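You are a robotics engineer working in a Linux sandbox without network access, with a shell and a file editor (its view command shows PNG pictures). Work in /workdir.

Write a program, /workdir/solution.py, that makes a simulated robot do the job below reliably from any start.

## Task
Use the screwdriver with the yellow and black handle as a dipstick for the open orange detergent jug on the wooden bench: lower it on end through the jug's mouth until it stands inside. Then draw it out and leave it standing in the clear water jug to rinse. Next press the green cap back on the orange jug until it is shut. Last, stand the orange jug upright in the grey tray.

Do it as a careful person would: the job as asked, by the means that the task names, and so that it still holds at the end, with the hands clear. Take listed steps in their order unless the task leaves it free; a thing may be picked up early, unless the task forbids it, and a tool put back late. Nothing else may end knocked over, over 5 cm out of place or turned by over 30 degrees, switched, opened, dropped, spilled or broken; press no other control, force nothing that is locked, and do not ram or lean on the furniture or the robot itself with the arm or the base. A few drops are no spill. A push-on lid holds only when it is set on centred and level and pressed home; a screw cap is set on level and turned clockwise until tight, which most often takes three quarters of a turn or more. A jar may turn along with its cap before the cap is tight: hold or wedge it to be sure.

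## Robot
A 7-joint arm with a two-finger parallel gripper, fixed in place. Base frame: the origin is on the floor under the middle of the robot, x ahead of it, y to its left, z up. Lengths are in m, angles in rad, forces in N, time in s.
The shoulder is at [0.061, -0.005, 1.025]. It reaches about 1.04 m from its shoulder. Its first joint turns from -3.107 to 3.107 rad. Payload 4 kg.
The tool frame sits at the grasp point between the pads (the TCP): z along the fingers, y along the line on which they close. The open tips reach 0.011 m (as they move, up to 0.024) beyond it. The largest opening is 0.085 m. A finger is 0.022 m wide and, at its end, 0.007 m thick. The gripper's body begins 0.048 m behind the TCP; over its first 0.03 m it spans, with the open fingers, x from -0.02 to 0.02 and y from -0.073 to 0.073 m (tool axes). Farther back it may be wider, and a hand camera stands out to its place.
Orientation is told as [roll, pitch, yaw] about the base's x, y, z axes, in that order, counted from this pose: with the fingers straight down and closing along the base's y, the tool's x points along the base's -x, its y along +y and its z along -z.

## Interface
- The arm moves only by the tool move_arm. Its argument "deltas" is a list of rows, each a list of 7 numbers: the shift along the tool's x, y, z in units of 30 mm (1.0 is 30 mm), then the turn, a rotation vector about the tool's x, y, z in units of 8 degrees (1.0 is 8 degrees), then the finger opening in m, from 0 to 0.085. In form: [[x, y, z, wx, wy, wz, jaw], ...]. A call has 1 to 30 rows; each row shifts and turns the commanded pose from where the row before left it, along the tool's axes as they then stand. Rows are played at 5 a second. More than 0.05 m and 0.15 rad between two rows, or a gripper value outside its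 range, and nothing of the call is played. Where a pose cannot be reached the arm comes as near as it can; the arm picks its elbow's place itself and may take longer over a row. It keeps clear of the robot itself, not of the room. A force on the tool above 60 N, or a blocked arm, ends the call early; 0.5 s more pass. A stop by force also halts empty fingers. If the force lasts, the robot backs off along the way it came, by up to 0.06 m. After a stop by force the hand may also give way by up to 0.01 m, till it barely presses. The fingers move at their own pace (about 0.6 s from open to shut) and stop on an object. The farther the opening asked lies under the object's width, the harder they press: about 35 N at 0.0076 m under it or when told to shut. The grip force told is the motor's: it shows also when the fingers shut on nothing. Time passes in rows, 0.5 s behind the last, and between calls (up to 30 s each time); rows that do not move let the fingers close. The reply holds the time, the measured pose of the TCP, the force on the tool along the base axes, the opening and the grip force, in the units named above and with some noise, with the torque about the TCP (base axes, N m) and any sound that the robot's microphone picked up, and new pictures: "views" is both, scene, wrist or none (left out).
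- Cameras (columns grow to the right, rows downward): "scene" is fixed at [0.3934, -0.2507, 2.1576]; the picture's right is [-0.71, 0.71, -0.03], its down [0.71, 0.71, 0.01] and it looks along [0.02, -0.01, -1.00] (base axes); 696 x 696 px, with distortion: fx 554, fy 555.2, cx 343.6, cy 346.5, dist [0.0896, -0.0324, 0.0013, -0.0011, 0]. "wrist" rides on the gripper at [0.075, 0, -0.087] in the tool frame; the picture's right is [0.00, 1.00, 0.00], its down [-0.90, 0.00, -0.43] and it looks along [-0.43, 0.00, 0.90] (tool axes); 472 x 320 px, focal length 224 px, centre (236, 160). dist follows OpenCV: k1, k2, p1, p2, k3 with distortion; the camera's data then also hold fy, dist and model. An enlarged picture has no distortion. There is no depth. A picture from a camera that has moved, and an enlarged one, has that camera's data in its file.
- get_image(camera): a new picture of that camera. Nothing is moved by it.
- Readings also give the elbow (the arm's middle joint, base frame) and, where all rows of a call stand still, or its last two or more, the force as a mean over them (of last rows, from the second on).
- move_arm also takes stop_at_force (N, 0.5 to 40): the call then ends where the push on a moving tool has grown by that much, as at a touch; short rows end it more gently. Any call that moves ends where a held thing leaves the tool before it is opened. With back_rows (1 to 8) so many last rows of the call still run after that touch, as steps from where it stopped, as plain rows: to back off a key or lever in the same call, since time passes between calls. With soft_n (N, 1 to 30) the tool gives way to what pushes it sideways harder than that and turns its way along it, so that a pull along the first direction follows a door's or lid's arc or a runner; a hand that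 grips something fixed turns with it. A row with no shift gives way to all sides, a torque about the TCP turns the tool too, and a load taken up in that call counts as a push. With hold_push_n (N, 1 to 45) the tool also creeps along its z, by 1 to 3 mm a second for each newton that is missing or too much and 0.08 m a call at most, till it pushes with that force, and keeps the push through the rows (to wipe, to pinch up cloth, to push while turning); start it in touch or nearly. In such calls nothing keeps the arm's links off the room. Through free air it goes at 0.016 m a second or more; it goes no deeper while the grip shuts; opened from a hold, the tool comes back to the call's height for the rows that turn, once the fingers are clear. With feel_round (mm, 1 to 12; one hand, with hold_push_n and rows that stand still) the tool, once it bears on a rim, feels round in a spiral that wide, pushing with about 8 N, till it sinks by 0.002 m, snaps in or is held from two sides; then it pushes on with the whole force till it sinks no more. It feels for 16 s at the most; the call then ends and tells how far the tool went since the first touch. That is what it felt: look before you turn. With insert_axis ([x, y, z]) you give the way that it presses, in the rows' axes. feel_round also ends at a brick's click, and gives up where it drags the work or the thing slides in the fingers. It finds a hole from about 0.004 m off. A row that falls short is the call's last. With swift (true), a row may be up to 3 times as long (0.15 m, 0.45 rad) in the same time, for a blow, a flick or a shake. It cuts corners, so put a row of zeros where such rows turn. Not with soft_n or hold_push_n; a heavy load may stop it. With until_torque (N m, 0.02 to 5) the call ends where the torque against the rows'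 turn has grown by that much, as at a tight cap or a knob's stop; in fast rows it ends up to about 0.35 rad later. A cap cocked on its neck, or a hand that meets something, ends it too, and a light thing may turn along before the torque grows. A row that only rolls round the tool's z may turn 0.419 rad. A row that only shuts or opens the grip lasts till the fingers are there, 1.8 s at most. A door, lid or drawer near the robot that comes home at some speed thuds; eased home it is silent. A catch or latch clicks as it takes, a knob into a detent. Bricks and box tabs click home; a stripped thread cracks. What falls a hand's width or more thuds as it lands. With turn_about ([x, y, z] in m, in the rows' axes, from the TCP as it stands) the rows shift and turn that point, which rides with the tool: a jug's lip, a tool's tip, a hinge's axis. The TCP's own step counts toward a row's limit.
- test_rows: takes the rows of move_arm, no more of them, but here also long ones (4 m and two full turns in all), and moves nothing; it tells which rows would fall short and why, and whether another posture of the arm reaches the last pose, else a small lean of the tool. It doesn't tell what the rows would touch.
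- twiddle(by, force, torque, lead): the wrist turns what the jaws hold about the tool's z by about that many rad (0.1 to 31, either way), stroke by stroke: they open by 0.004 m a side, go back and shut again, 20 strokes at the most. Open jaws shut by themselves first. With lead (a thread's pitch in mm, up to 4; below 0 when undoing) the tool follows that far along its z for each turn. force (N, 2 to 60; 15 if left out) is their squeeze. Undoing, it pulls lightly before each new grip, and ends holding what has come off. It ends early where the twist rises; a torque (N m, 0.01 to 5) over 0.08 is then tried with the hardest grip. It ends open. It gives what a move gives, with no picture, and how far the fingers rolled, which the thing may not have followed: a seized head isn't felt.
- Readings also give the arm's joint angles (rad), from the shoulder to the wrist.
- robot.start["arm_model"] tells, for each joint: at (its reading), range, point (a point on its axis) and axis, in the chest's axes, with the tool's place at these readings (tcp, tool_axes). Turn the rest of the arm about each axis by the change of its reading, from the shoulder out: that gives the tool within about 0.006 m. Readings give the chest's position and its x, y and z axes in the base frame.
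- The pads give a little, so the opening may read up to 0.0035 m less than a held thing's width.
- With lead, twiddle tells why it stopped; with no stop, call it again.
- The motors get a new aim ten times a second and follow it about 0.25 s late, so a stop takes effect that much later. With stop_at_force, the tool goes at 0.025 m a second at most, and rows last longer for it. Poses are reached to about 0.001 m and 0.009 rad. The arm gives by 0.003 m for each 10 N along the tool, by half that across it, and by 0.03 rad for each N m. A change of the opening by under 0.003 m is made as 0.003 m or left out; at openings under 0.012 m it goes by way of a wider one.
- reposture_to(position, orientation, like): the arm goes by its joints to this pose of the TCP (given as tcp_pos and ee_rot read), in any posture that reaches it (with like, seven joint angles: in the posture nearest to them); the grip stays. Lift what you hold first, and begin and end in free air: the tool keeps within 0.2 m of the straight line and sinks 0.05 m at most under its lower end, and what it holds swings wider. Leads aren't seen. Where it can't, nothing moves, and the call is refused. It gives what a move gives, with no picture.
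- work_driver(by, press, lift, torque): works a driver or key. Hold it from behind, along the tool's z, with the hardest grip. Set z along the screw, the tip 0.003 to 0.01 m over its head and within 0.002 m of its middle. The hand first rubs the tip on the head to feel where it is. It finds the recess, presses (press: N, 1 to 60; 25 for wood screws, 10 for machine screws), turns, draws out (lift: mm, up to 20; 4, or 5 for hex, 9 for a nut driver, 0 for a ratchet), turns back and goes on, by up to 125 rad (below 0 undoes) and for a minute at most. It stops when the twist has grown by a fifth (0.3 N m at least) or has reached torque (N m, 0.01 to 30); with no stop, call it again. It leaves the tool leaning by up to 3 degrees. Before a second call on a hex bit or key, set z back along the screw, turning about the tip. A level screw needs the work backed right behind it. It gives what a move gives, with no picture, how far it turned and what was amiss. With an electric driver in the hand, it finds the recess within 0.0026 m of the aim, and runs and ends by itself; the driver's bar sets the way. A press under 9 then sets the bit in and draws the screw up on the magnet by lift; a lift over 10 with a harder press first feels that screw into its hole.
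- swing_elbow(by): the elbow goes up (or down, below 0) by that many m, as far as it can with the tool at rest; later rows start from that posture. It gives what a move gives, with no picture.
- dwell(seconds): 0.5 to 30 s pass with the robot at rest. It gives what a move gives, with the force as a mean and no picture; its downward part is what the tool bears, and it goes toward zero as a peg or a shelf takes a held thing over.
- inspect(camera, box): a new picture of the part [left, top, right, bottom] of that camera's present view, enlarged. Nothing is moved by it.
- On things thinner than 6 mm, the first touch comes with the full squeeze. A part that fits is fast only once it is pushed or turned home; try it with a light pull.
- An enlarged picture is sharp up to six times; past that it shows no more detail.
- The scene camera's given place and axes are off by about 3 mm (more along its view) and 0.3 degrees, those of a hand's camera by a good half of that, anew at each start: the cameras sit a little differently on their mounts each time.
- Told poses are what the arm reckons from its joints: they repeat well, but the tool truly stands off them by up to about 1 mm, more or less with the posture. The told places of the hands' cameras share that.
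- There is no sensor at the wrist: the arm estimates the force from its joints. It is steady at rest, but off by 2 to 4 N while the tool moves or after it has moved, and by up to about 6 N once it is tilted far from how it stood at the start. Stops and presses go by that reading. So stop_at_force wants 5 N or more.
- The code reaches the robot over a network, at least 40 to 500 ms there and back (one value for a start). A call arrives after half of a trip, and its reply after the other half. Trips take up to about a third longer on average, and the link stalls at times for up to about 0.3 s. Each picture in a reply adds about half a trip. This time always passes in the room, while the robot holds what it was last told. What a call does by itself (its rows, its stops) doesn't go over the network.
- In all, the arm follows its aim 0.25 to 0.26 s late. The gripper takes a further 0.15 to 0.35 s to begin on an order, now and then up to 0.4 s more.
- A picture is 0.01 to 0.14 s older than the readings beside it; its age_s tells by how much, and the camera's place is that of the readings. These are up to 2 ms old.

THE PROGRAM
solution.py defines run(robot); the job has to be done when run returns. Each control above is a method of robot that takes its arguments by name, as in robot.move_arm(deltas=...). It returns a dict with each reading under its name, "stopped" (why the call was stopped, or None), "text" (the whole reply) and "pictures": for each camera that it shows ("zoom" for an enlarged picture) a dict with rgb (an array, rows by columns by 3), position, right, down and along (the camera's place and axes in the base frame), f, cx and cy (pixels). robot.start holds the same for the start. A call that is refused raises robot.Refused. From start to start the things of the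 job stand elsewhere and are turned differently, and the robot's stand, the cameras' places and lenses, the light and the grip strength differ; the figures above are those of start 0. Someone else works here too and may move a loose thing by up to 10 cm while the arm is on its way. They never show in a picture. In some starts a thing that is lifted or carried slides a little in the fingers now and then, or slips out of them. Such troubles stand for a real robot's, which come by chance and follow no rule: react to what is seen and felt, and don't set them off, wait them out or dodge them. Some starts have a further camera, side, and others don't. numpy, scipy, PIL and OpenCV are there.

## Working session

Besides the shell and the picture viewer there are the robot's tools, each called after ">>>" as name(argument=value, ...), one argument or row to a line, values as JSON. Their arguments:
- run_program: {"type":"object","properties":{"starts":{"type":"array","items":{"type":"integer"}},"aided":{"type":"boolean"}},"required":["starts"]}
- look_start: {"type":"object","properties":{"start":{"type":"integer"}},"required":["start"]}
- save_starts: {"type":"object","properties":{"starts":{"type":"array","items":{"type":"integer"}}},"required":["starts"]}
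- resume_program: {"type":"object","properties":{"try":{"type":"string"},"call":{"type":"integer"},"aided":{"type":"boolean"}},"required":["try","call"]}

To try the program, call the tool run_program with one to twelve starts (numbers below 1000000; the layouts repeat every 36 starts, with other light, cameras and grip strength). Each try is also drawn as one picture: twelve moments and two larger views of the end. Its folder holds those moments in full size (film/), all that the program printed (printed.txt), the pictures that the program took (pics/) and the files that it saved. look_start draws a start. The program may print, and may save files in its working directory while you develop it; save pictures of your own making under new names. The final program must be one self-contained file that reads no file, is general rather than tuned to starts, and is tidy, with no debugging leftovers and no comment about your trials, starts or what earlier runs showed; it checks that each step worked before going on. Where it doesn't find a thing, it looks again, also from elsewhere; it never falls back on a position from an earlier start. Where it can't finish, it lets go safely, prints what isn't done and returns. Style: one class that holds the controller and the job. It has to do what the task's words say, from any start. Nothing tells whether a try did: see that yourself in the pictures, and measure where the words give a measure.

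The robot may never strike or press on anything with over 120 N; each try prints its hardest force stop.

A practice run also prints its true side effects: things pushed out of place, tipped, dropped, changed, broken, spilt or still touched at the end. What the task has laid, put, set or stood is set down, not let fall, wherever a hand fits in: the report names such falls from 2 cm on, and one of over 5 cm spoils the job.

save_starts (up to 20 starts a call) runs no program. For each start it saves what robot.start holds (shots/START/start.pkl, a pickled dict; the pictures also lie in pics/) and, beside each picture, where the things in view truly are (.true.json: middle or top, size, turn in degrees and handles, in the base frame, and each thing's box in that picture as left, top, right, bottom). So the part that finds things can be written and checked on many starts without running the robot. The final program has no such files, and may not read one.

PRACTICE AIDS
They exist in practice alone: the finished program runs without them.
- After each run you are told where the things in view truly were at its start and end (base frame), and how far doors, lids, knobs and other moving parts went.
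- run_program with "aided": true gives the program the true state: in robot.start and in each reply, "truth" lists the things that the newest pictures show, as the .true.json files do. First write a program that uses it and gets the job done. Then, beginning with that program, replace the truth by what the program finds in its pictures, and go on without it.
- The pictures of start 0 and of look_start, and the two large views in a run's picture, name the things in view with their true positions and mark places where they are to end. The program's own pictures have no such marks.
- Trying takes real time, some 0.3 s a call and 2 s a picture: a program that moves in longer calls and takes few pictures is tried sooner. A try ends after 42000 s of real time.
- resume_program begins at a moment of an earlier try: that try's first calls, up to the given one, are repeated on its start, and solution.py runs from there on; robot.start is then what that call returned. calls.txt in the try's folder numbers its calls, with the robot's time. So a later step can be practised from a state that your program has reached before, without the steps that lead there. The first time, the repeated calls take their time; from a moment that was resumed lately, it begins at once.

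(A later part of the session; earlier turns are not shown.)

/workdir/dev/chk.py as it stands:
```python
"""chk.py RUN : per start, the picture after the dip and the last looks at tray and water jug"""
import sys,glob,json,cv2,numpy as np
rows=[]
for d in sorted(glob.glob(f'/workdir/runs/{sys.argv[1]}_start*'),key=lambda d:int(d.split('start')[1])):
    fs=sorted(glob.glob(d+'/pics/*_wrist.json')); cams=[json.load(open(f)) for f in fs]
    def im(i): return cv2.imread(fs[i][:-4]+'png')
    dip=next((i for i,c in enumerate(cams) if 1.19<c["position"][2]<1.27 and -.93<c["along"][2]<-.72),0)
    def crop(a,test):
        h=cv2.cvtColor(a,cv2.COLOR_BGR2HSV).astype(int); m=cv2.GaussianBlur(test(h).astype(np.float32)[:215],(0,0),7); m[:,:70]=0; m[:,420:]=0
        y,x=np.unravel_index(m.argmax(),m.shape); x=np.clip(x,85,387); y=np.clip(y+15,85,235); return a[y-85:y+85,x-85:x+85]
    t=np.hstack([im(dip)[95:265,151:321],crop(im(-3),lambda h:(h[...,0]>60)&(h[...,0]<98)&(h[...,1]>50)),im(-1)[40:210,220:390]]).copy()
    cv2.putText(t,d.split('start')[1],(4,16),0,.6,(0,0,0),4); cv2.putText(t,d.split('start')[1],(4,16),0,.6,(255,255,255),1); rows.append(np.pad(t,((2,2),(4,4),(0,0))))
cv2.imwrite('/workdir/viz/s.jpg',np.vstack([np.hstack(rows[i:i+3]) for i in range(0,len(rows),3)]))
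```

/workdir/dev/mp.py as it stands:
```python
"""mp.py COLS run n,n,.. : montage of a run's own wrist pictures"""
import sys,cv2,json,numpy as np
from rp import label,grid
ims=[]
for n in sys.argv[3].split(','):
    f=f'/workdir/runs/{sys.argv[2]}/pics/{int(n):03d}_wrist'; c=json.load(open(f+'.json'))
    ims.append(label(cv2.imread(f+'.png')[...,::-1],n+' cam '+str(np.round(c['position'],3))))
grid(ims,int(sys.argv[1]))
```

View /workdir/viz/s.jpg

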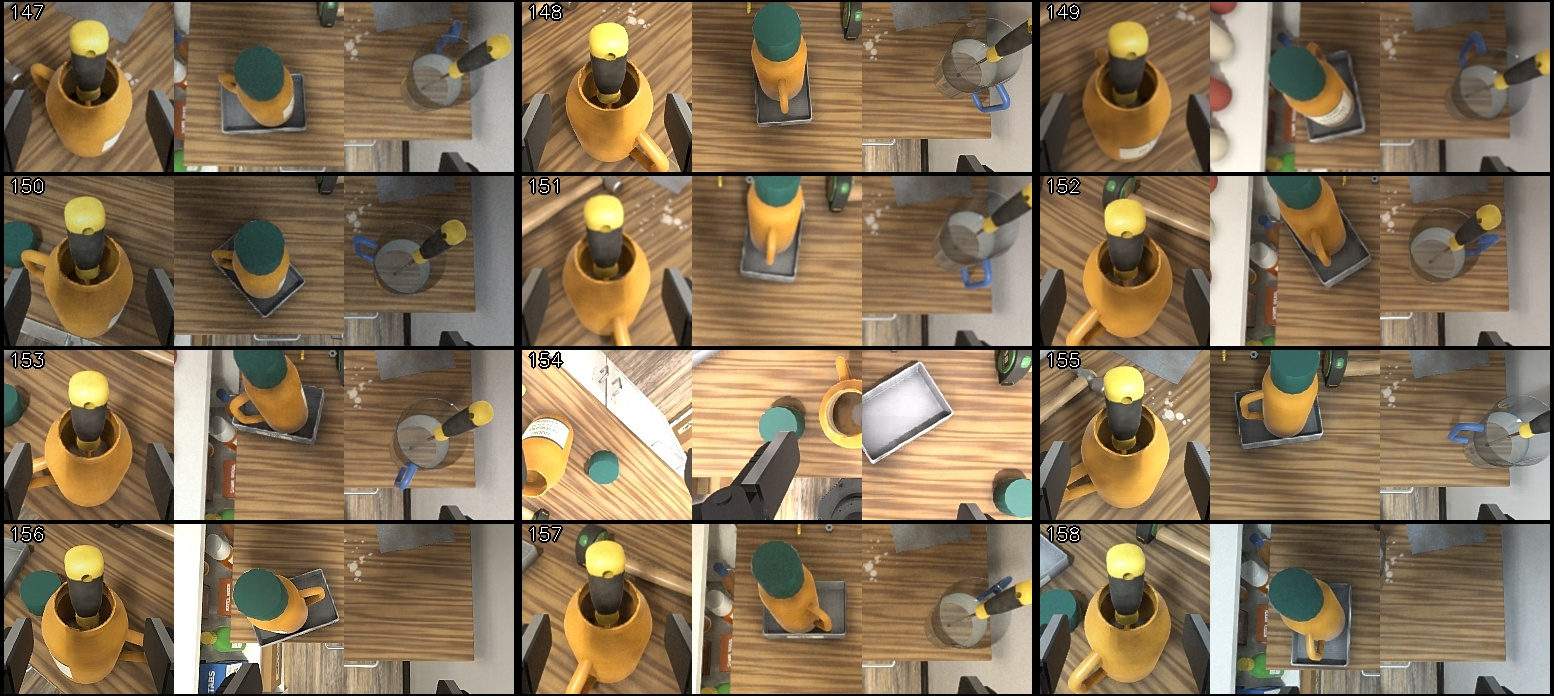

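>>> run_program(
  starts=[159,160,161,162,163,164,165,166,167,168,169,170],
)

```text
start 159: the program ran to its end; ended at 391 s after 173 calls; force stops 0; side effects: none; picture: runs/058_start159/film.png
truly, at the start (base frame, m): flat screwdriver middle [0.353, -0.521, 0.895], turned -32.0 degrees; detergent jug middle [0.53, -0.378, 0.962], turned -39.0 degrees; water jug middle [0.211, -0.641, 0.955], turned 143.0 degrees; odds and ends tray middle [0.762, -0.126, 0.895], turned 103.0 degrees; tea lights box middle [0.686, 0.23, 1.36], turned -46.0 degrees; pillar candle middle [0.674, 0.267, 0.98], turned -45.0 degrees
truly, at the end (base frame, m): flat screwdriver middle [0.225, -0.674, 0.987], turned 76.0 degrees; detergent jug middle [0.77, -0.128, 0.966], turned -56.0 degrees; water jug middle [0.211, -0.641, 0.955], turned 143.0 degrees; odds and ends tray middle [0.762, -0.126, 0.895], turned 103.0 degrees
truly, parts that move: sandpaper drawer slides from 0 (shut) to 320 (open) mm: 0 at the start, 0 to 0 on the way, 0 at the end; driver drawer slides from 0 (shut) to 320 (open) mm: 0 at the start, 0 to 0 on the way, 0 at the end; end caps drawer slides from 0 (shut) to 105 (open) mm: 0 at the start, 0 to 0 on the way, 0 at the end; wall plugs drawer slides from 0 (shut) to 105 (open) mm: -0 at the start, -0 to -0 on the way, -0 at the end; flat washers drawer slides from 0 (shut) to 105 (open) mm: 0 at the start, 0 to 0 on the way, 0 at the end; hose washers drawer slides from 0 (shut) to 105 (open) mm: 0 at the start, 0 to 0 on the way, 0 at the end; shelf pins drawer slides from 0 (shut) to 105 (open) mm: 0 at the start, 0 to 0 on the way, 0 at the end; hex nuts drawer slides from 0 (shut) to 105 (open) mm: 0 at the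 start, 0 to 0 on the way, 0 at the end
Trouble: the jug has slid in the fingers
Trouble: the jug has slid in the fingers

start 160: the program ran to its end; ended at 310 s after 132 calls; force stops 0; side effects: none; picture: runs/058_start160/film.png
truly, at the start (base frame, m): flat screwdriver middle [0.255, -0.491, 0.895], turned -58.0 degrees; detergent jug middle [0.344, -0.39, 0.962], turned 52.0 degrees; water jug middle [0.08, -0.729, 0.955], turned -29.0 degrees; odds and ends tray middle [0.714, -0.069, 0.895], turned -48.0 degrees; detergent jug cap middle [0.472, -0.305, 0.899], turned 135.0 degrees
truly, at the end (base frame, m): flat screwdriver middle [0.053, -0.739, 0.988], turned 56.0 degrees; detergent jug middle [0.718, -0.054, 0.966], turned 100.0 degrees; water jug middle [0.08, -0.729, 0.955], turned -29.0 degrees; odds and ends tray middle [0.714, -0.069, 0.895], turned -48.0 degrees
truly, parts that move: machine bolts drawer slides from 0 (shut) to 105 (open) mm: 0 at the start, 0 to 0 on the way, 0 at the end; wire nuts drawer slides from 0 (shut) to 105 (open) mm: 0 at the start, 0 to 0 on the way, 0 at the end; hex nuts drawer slides from 0 (shut) to 105 (open) mm: 0 at the start, 0 to 0 on the way, 0 at the end; tap seals drawer slides from 0 (shut) to 105 (open) mm: 0 at the start, 0 to 0 on the way, 0 at the end; long screws drawer slides from 0 (shut) to 105 (open) mm: 0 at the start, 0 to 0 on the way, 0 at the end; felt pads drawer slides from 0 (shut) to 105 (open) mm: -0 at the start, -0 to -0 on the way, -0 at the end; cable clips drawer slides from 0 (shut) to 105 (open) mm: -0 at the start, -0 to -0 on the way, -0 at the end; bumpers drawer slides from 0 (shut) to 105 (open) mm: -0 at the start, -0 to -0 on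 the way, -0 at the end

start 161: the program ran to its end; ended at 266 s after 113 calls; force stops 0; side effects: none; picture: runs/058_start161/film.png
truly, at the start (base frame, m): flat screwdriver middle [0.32, -0.42, 0.895], turned -104.0 degrees; detergent jug middle [0.546, -0.334, 0.962], turned 128.0 degrees; water jug middle [0.141, -0.594, 0.955], turned 135.0 degrees; odds and ends tray middle [0.769, -0.117, 0.895], turned -110.0 degrees
truly, at the end (base frame, m): flat screwdriver middle [0.147, -0.628, 0.988], turned 73.0 degrees; detergent jug middle [0.758, -0.107, 0.966], turned 106.0 degrees; water jug middle [0.141, -0.594, 0.955], turned 136.0 degrees; odds and ends tray middle [0.769, -0.117, 0.895], turned -110.0 degrees
truly, parts that move: hex nuts drawer slides from 0 (shut) to 105 (open) mm: 0 at the start, 0 to 0 on the way, 0 at the end; tap seals drawer slides from 0 (shut) to 105 (open) mm: 0 at the start, 0 to 0 on the way, 0 at the end; machine bolts drawer slides from 0 (shut) to 105 (open) mm: 0 at the start, 0 to 0 on the way, 0 at the end; wire nuts drawer slides from 0 (shut) to 105 (open) mm: 0 at the start, 0 to 0 on the way, 0 at the end; flat washers drawer slides from 0 (shut) to 105 (open) mm: 0 at the start, 0 to 0 on the way, 0 at the end; shelf pins drawer slides from 0 (shut) to 105 (open) mm: 0 at the start, 0 to 0 on the way, 0 at the end; bumpers drawer slides from 0 (shut) to 105 (open) mm: -0 at the start, -0 to -0 on the way, -0 at the end; wall plugs drawer slides from 0 (shut) to 105 (open) mm: -0 at the start, -0 to -0 on the way, -0 at the end

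start 162: the program ran to its end; ended at 356 s after 141 calls; force stops 0; side effects: none; picture: runs/058_start162/film.png
truly, at the start (base frame, m): flat screwdriver middle [0.265, -0.368, 0.895], turned 41.0 degrees; detergent jug middle [0.382, -0.494, 0.962], turned 128.0 degrees; water jug middle [0.043, -0.616, 0.955], turned 133.0 degrees; odds and ends tray middle [0.637, -0.043, 0.895], turned -137.0 degrees; detergent jug cap middle [0.439, -0.268, 0.899], turned 135.0 degrees
truly, at the end (base frame, m): flat screwdriver middle [0.05, -0.653, 0.988], turned 50.0 degrees; detergent jug middle [0.625, -0.034, 0.966], turned -172.0 degrees; water jug middle [0.043, -0.616, 0.955], turned 133.0 degrees; odds and ends tray middle [0.637, -0.043, 0.895], turned -137.0 degrees
truly, parts that move: large plugs drawer slides from 0 (shut) to 105 (open) mm: 0 at the start, 0 to 0 on the way, 0 at the end; sandpaper drawer slides from 0 (shut) to 320 (open) mm: 0 at the start, 0 to 0 on the way, 0 at the end; brass screws drawer slides from 0 (shut) to 105 (open) mm: 0 at the start, 0 to 0 on the way, 0 at the end; end caps drawer slides from 0 (shut) to 105 (open) mm: 0 at the start, 0 to 0 on the way, 0 at the end; spacers drawer slides from 0 (shut) to 105 (open) mm: -0 at the start, -0 to -0 on the way, -0 at the end; hose washers drawer slides from 0 (shut) to 105 (open) mm: 0 at the start, 0 to 0 on the way, 0 at the end; eye screws drawer slides from 0 (shut) to 105 (open) mm: 0 at the start, 0 to 0 on the way, 0 at the end
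Trouble: the screwdriver slipped from the fingers

start 163: the program ran to its end; ended at 335 s after 144 calls; force stops 0; side effects: none; picture: runs/058_start163/film.png
truly, at the start (base frame, m): flat screwdriver middle [0.315, -0.46, 0.895], turned 38.0 degrees; detergent jug middle [0.366, -0.594, 0.962], turned 75.0 degrees; water jug middle [0.149, -0.713, 0.955], turned -75.0 degrees; odds and ends tray middle [0.792, -0.242, 0.895], turned -66.0 degrees
truly, at the end (base frame, m): flat screwdriver middle [0.136, -0.713, 0.989], turned 58.0 degrees; detergent jug middle [0.788, -0.234, 0.966], turned 114.0 degrees; water jug middle [0.149, -0.713, 0.955], turned -75.0 degrees; odds and ends tray middle [0.792, -0.242, 0.895], turned -66.0 degrees
truly, parts that move: sandpaper drawer slides from 0 (shut) to 320 (open) mm: 0 at the start, 0 to 0 on the way, 0 at the end; end caps drawer slides from 0 (shut) to 105 (open) mm: 0 at the start, 0 to 0 on the way, 0 at the end; brass screws drawer slides from 0 (shut) to 105 (open) mm: 0 at the start, 0 to 0 on the way, 0 at the end; driver drawer slides from 0 (shut) to 320 (open) mm: 0 at the start, 0 to 0 on the way, 0 at the end; spacers drawer slides from 0 (shut) to 105 (open) mm: -0 at the start, -0 to -0 on the way, -0 at the end; hose washers drawer slides from 0 (shut) to 105 (open) mm: 0 at the start, 0 to 0 on the way, 0 at the end; eye screws drawer slides from 0 (shut) to 105 (open) mm: 0 at the start, 0 to 0 on the way, 0 at the end; shelf pins drawer slides from 0 (shut) to 105 (open) mm: 0 at the start, 0 to 0 on the way, 0 at the end
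Trouble: the screwdriver slipped from the fingers

start 164: the program ran to its end; ended at 290 s after 140 calls; force stops 0; side effects: none; picture: runs/058_start164/film.png
truly, at the start (base frame, m): flat screwdriver middle [0.228, -0.412, 0.895], turned -135.0 degrees; detergent jug middle [0.325, -0.478, 0.962], turned -47.0 degrees; water jug middle [0.062, -0.597, 0.955], turned 51.0 degrees; odds and ends tray middle [0.665, -0.035, 0.895], turned -57.0 degrees; detergent jug cap middle [0.483, -0.172, 0.899], turned 135.0 degrees
truly, at the end (base frame, m): flat screwdriver middle [0.036, -0.632, 0.988], turned 59.0 degrees; detergent jug middle [0.672, -0.036, 0.966], turned -43.0 degrees; water jug middle [0.062, -0.597, 0.955], turned 51.0 degrees; odds and ends tray middle [0.665, -0.035, 0.895], turned -57.0 degrees
truly, parts that move: tap seals drawer slides from 0 (shut) to 105 (open) mm: 0 at the start, 0 to 0 on the way, 0 at the end; shelf pins drawer slides from 0 (shut) to 105 (open) mm: 0 at the start, 0 to 0 on the way, 0 at the end; bumpers drawer slides from 0 (shut) to 105 (open) mm: -0 at the start, -0 to -0 on the way, -0 at the end; cable clips drawer slides from 0 (shut) to 105 (open) mm: -0 at the start, -0 to -0 on the way, -0 at the end; eye screws drawer slides from 0 (shut) to 105 (open) mm: 0 at the start, 0 to 0 on the way, 0 at the end; hose washers drawer slides from 0 (shut) to 105 (open) mm: 0 at the start, 0 to 0 on the way, 0 at the end; brass screws drawer slides from 0 (shut) to 105 (open) mm: 0 at the start, 0 to 0 on the way, 0 at the end; end caps drawer slides from 0 (shut) to 105 (open) mm: 0 at the start, 0 to 0 on the way, 0 at the end
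Trouble: the screwdriver slipped from the fingers

start 165: the program ran to its end; ended at 349 s after 167 calls; force stops 0; side effects: none; picture: runs/058_start165/film.png
truly, at the start (base frame, m): flat screwdriver middle [0.405, -0.568, 0.895], turned -65.0 degrees; detergent jug middle [0.526, -0.465, 0.962], turned 127.0 degrees; water jug middle [0.162, -0.711, 0.955], turned -166.0 degrees; odds and ends tray middle [0.748, -0.252, 0.895], turned -64.0 degrees
truly, at the end (base frame, m): flat screwdriver middle [0.175, -0.726, 0.988], turned 70.0 degrees; detergent jug middle [0.742, -0.244, 0.966], turned 116.0 degrees; water jug middle [0.162, -0.712, 0.955], turned -166.0 degrees; odds and ends tray middle [0.748, -0.252, 0.895], turned -64.0 degrees
truly, parts that move: end caps drawer slides from 0 (shut) to 105 (open) mm: 0 at the start, 0 to 0 on the way, 0 at the end; sandpaper drawer slides from 0 (shut) to 320 (open) mm: 0 at the start, 0 to 0 on the way, 0 at the end; brass screws drawer slides from 0 (shut) to 105 (open) mm: 0 at the start, 0 to 0 on the way, 0 at the end; driver drawer slides from 0 (shut) to 320 (open) mm: 0 at the start, 0 to 0 on the way, 0 at the end; machine bolts drawer slides from 0 (shut) to 105 (open) mm: 0 at the start, 0 to 0 on the way, 0 at the end; wire nuts drawer slides from 0 (shut) to 105 (open) mm: 0 at the start, 0 to 0 on the way, 0 at the end; hex nuts drawer slides from 0 (shut) to 105 (open) mm: 0 at the start, 0 to 0 on the way, 0 at the end; tap seals drawer slides from 0 (shut) to 105 (open) mm: 0 at the start, 0 to 0 on the way, 0 at the end
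Trouble: the screwdriver slipped from the fingers
Trouble: the screwdriver slipped from the fingers

start 166: the program ran to its end; ended at 221 s after 110 calls; force stops 0; side effects: none; picture: runs/058_start166/film.png
truly, at the start (base frame, m): flat screwdriver middle [0.342, -0.534, 0.895], turned -81.0 degrees; detergent jug middle [0.589, -0.391, 0.962], turned -132.0 degrees; water jug middle [0.161, -0.666, 0.955], turned 162.0 degrees; odds and ends tray middle [0.769, -0.179, 0.895], turned -76.0 degrees
truly, at the end (base frame, m): flat screwdriver middle [0.174, -0.693, 0.988], turned 72.0 degrees; detergent jug middle [0.753, -0.182, 0.966], turned -115.0 degrees; water jug middle [0.161, -0.666, 0.955], turned 162.0 degrees; odds and ends tray middle [0.769, -0.179, 0.895], turned -76.0 degrees
truly, parts that move: sandpaper drawer slides from 0 (shut) to 320 (open) mm: 0 at the start, 0 to 0 on the way, 0 at the end; end caps drawer slides from 0 (shut) to 105 (open) mm: 0 at the start, 0 to 0 on the way, 0 at the end; brass screws drawer slides from 0 (shut) to 105 (open) mm: 0 at the start, 0 to 0 on the way, 0 at the end; hose washers drawer slides from 0 (shut) to 105 (open) mm: 0 at the start, 0 to 0 on the way, 0 at the end; spacers drawer slides from 0 (shut) to 105 (open) mm: -0 at the start, -0 to -0 on the way, -0 at the end; driver drawer slides from 0 (shut) to 320 (open) mm: 0 at the start, 0 to 0 on the way, 0 at the end; wall plugs drawer slides from 0 (shut) to 105 (open) mm: -0 at the start, -0 to -0 on the way, -0 at the end; eye screws drawer slides from 0 (shut) to 105 (open) mm: 0 at the start, 0 to 0 on the way, 0 at the end

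start 167: the program ran to its end; ended at 295 s after 126 calls; force stops 0; side effects: none; picture: runs/058_start167/film.png
truly, at the start (base frame, m): flat screwdriver middle [0.312, -0.477, 0.895], turned -172.0 degrees; detergent jug middle [0.555, -0.419, 0.962], turned 44.0 degrees; water jug middle [0.127, -0.616, 0.955], turned 57.0 degrees; odds and ends tray middle [0.689, -0.105, 0.895], turned 74.0 degrees
truly, at the end (base frame, m): flat screwdriver middle [0.107, -0.654, 0.988], turned 62.0 degrees; detergent jug middle [0.689, -0.098, 0.966], turned 78.0 degrees; water jug middle [0.127, -0.616, 0.955], turned 57.0 degrees; odds and ends tray middle [0.689, -0.105, 0.895], turned 74.0 degrees
truly, parts that move: machine bolts drawer slides from 0 (shut) to 105 (open) mm: 0 at the start, 0 to 0 on the way, 0 at the end; wire nuts drawer slides from 0 (shut) to 105 (open) mm: 0 at the start, 0 to 0 on the way, 0 at the end; hex nuts drawer slides from 0 (shut) to 105 (open) mm: 0 at the start, 0 to 0 on the way, 0 at the end; tap seals drawer slides from 0 (shut) to 105 (open) mm: 0 at the start, 0 to 0 on the way, 0 at the end; long screws drawer slides from 0 (shut) to 105 (open) mm: 0 at the start, 0 to 0 on the way, 0 at the end; wall plugs drawer slides from 0 (shut) to 105 (open) mm: -0 at the start, -0 to -0 on the way, -0 at the end; hose washers drawer slides from 0 (shut) to 105 (open) mm: 0 at the start, 0 to 0 on the way, 0 at the end; sandpaper drawer slides from 0 (shut) to 320 (open) mm: 0 at the start, 0 to 0 on the way, 0 at the end

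start 168: the program ran to its end; ended at 282 s after 128 calls; force stops 0; side effects: none; picture: runs/058_start168/film.png
truly, at the start (base frame, m): flat screwdriver middle [0.313, -0.529, 0.895], turned -180.0 degrees; detergent jug middle [0.512, -0.489, 0.962], turned -41.0 degrees; water jug middle [0.098, -0.728, 0.955], turned 128.0 degrees; odds and ends tray middle [0.712, -0.264, 0.895], turned -155.0 degrees; detergent jug cap middle [0.514, -0.334, 0.899], turned 135.0 degrees
truly, at the end (base frame, m): flat screwdriver middle [0.101, -0.764, 0.988], turned 69.0 degrees; detergent jug middle [0.72, -0.275, 0.966], turned -12.0 degrees; water jug middle [0.098, -0.728, 0.955], turned 128.0 degrees; odds and ends tray middle [0.712, -0.264, 0.895], turned -155.0 degrees
truly, parts that move: sandpaper drawer slides from 0 (shut) to 320 (open) mm: 0 at the start, 0 to 0 on the way, 0 at the end; end caps drawer slides from 0 (shut) to 105 (open) mm: 0 at the start, 0 to 0 on the way, 0 at the end; brass screws drawer slides from 0 (shut) to 105 (open) mm: 0 at the start, 0 to 0 on the way, 0 at the end; driver drawer slides from 0 (shut) to 320 (open) mm: 0 at the start, 0 to 0 on the way, 0 at the end; spacers drawer slides from 0 (shut) to 105 (open) mm: -0 at the start, -0 to -0 on the way, -0 at the end; hose washers drawer slides from 0 (shut) to 105 (open) mm: 0 at the start, 0 to 0 on the way, 0 at the end; eye screws drawer slides from 0 (shut) to 105 (open) mm: 0 at the start, 0 to 0 on the way, 0 at the end; shelf pins drawer slides from 0 (shut) to 105 (open) mm: 0 at the start, 0 to 0 on the way, 0 at the end

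start 169: the program ran to its end; ended at 275 s after 126 calls; force stops 0; side effects: none; picture: runs/058_start169/film.png
truly, at the start (base frame, m): flat screwdriver middle [0.489, -0.484, 0.895], turned -144.0 degrees; detergent jug middle [0.446, -0.374, 0.962], turned 35.0 degrees; water jug middle [0.152, -0.663, 0.955], turned -56.0 degrees; odds and ends tray middle [0.708, -0.139, 0.895], turned -80.0 degrees; detergent jug cap middle [0.567, -0.281, 0.899], turned 135.0 degrees
truly, at the end (base frame, m): flat screwdriver middle [0.131, -0.665, 0.988], turned 66.0 degrees; detergent jug middle [0.719, -0.131, 0.966], turned 70.0 degrees; water jug middle [0.152, -0.663, 0.955], turned -56.0 degrees; odds and ends tray middle [0.708, -0.139, 0.895], turned -80.0 degrees
truly, parts that move: end caps drawer slides from 0 (shut) to 105 (open) mm: 0 at the start, 0 to 0 on the way, 0 at the end; spacers drawer slides from 0 (shut) to 105 (open) mm: -0 at the start, -0 to -0 on the way, -0 at the end; large plugs drawer slides from 0 (shut) to 105 (open) mm: 0 at the start, 0 to 0 on the way, 0 at the end; driver drawer slides from 0 (shut) to 320 (open) mm: 0 at the start, 0 to 0 on the way, 0 at the end; fender washers drawer slides from 0 (shut) to 105 (open) mm: 0 at the start, 0 to 0 on the way, 0 at the end; sandpaper drawer slides from 0 (shut) to 320 (open) mm: 0 at the start, 0 to 0 on the way, 0 at the end; lock nuts drawer slides from 0 (shut) to 105 (open) mm: 0 at the start, 0 to 0 on the way, 0 at the end; carriage bolts drawer slides from 0 (shut) to 105 (open) mm: -0 at the start, -0 to -0 on the way, -0 at the end

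start 170: the program ran to its end; ended at 325 s after 150 calls; force stops 0; side effects: none; picture: runs/058_start170/film.png
truly, at the start (base frame, m): flat screwdriver middle [0.322, -0.516, 0.895], turned -77.0 degrees; detergent jug middle [0.364, -0.303, 0.962], turned 175.0 degrees; water jug middle [0.11, -0.582, 0.955], turned 93.0 degrees; odds and ends tray middle [0.618, -0.27, 0.895], turned 46.0 degrees; detergent jug cap middle [0.499, -0.209, 0.899], turned 135.0 degrees
truly, at the end (base frame, m): flat screwdriver middle [0.101, -0.623, 0.988], turned 62.0 degrees; detergent jug middle [0.605, -0.26, 0.966], turned -171.0 degrees; water jug middle [0.11, -0.582, 0.955], turned 93.0 degrees; odds and ends tray middle [0.618, -0.27, 0.895], turned 46.0 degrees
truly, parts that move: fender washers drawer slides from 0 (shut) to 105 (open) mm: 0 at the start, 0 to 0 on the way, 0 at the end; large plugs drawer slides from 0 (shut) to 105 (open) mm: 0 at the start, 0 to 0 on the way, 0 at the end; lock nuts drawer slides from 0 (shut) to 105 (open) mm: 0 at the start, 0 to 0 on the way, 0 at the end; spacers drawer slides from 0 (shut) to 105 (open) mm: -0 at the start, -0 to -0 on the way, -0 at the end; sandpaper drawer slides from 0 (shut) to 320 (open) mm: 0 at the start, 0 to 0 on the way, 0 at the end; driver drawer slides from 0 (shut) to 320 (open) mm: 0 at the start, 0 to 0 on the way, 0 at the end; wall plugs drawer slides from 0 (shut) to 105 (open) mm: -0 at the start, -0 to -0 on the way, -0 at the end; hose washers drawer slides from 0 (shut) to 105 (open) mm: 0 at the start, 0 to 0 on the way, 0 at the end
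Trouble: the fingers missed the screwdriver
```

```bash
cd /workdir/dev; timeout 100 python chk.py 058; cp ../viz/s.jpg ../viz/t.jpg; P=$(ls ../runs/058_start170/pics | grep wrist.png | cut -c1-3 | tr '\n' ' '); echo $P; timeout 100 python mp.py 4 058_start170 $(echo $P | cut -d' ' -f3-14 | tr ' ' ',')
```

```text
000 008 010 014 017 022 032 035 039 043 047 059 063 068 072 075 086 089 097 101 103 113 116 119 123 129 131 140 142 154 157 159 161 167 176 179 182
```

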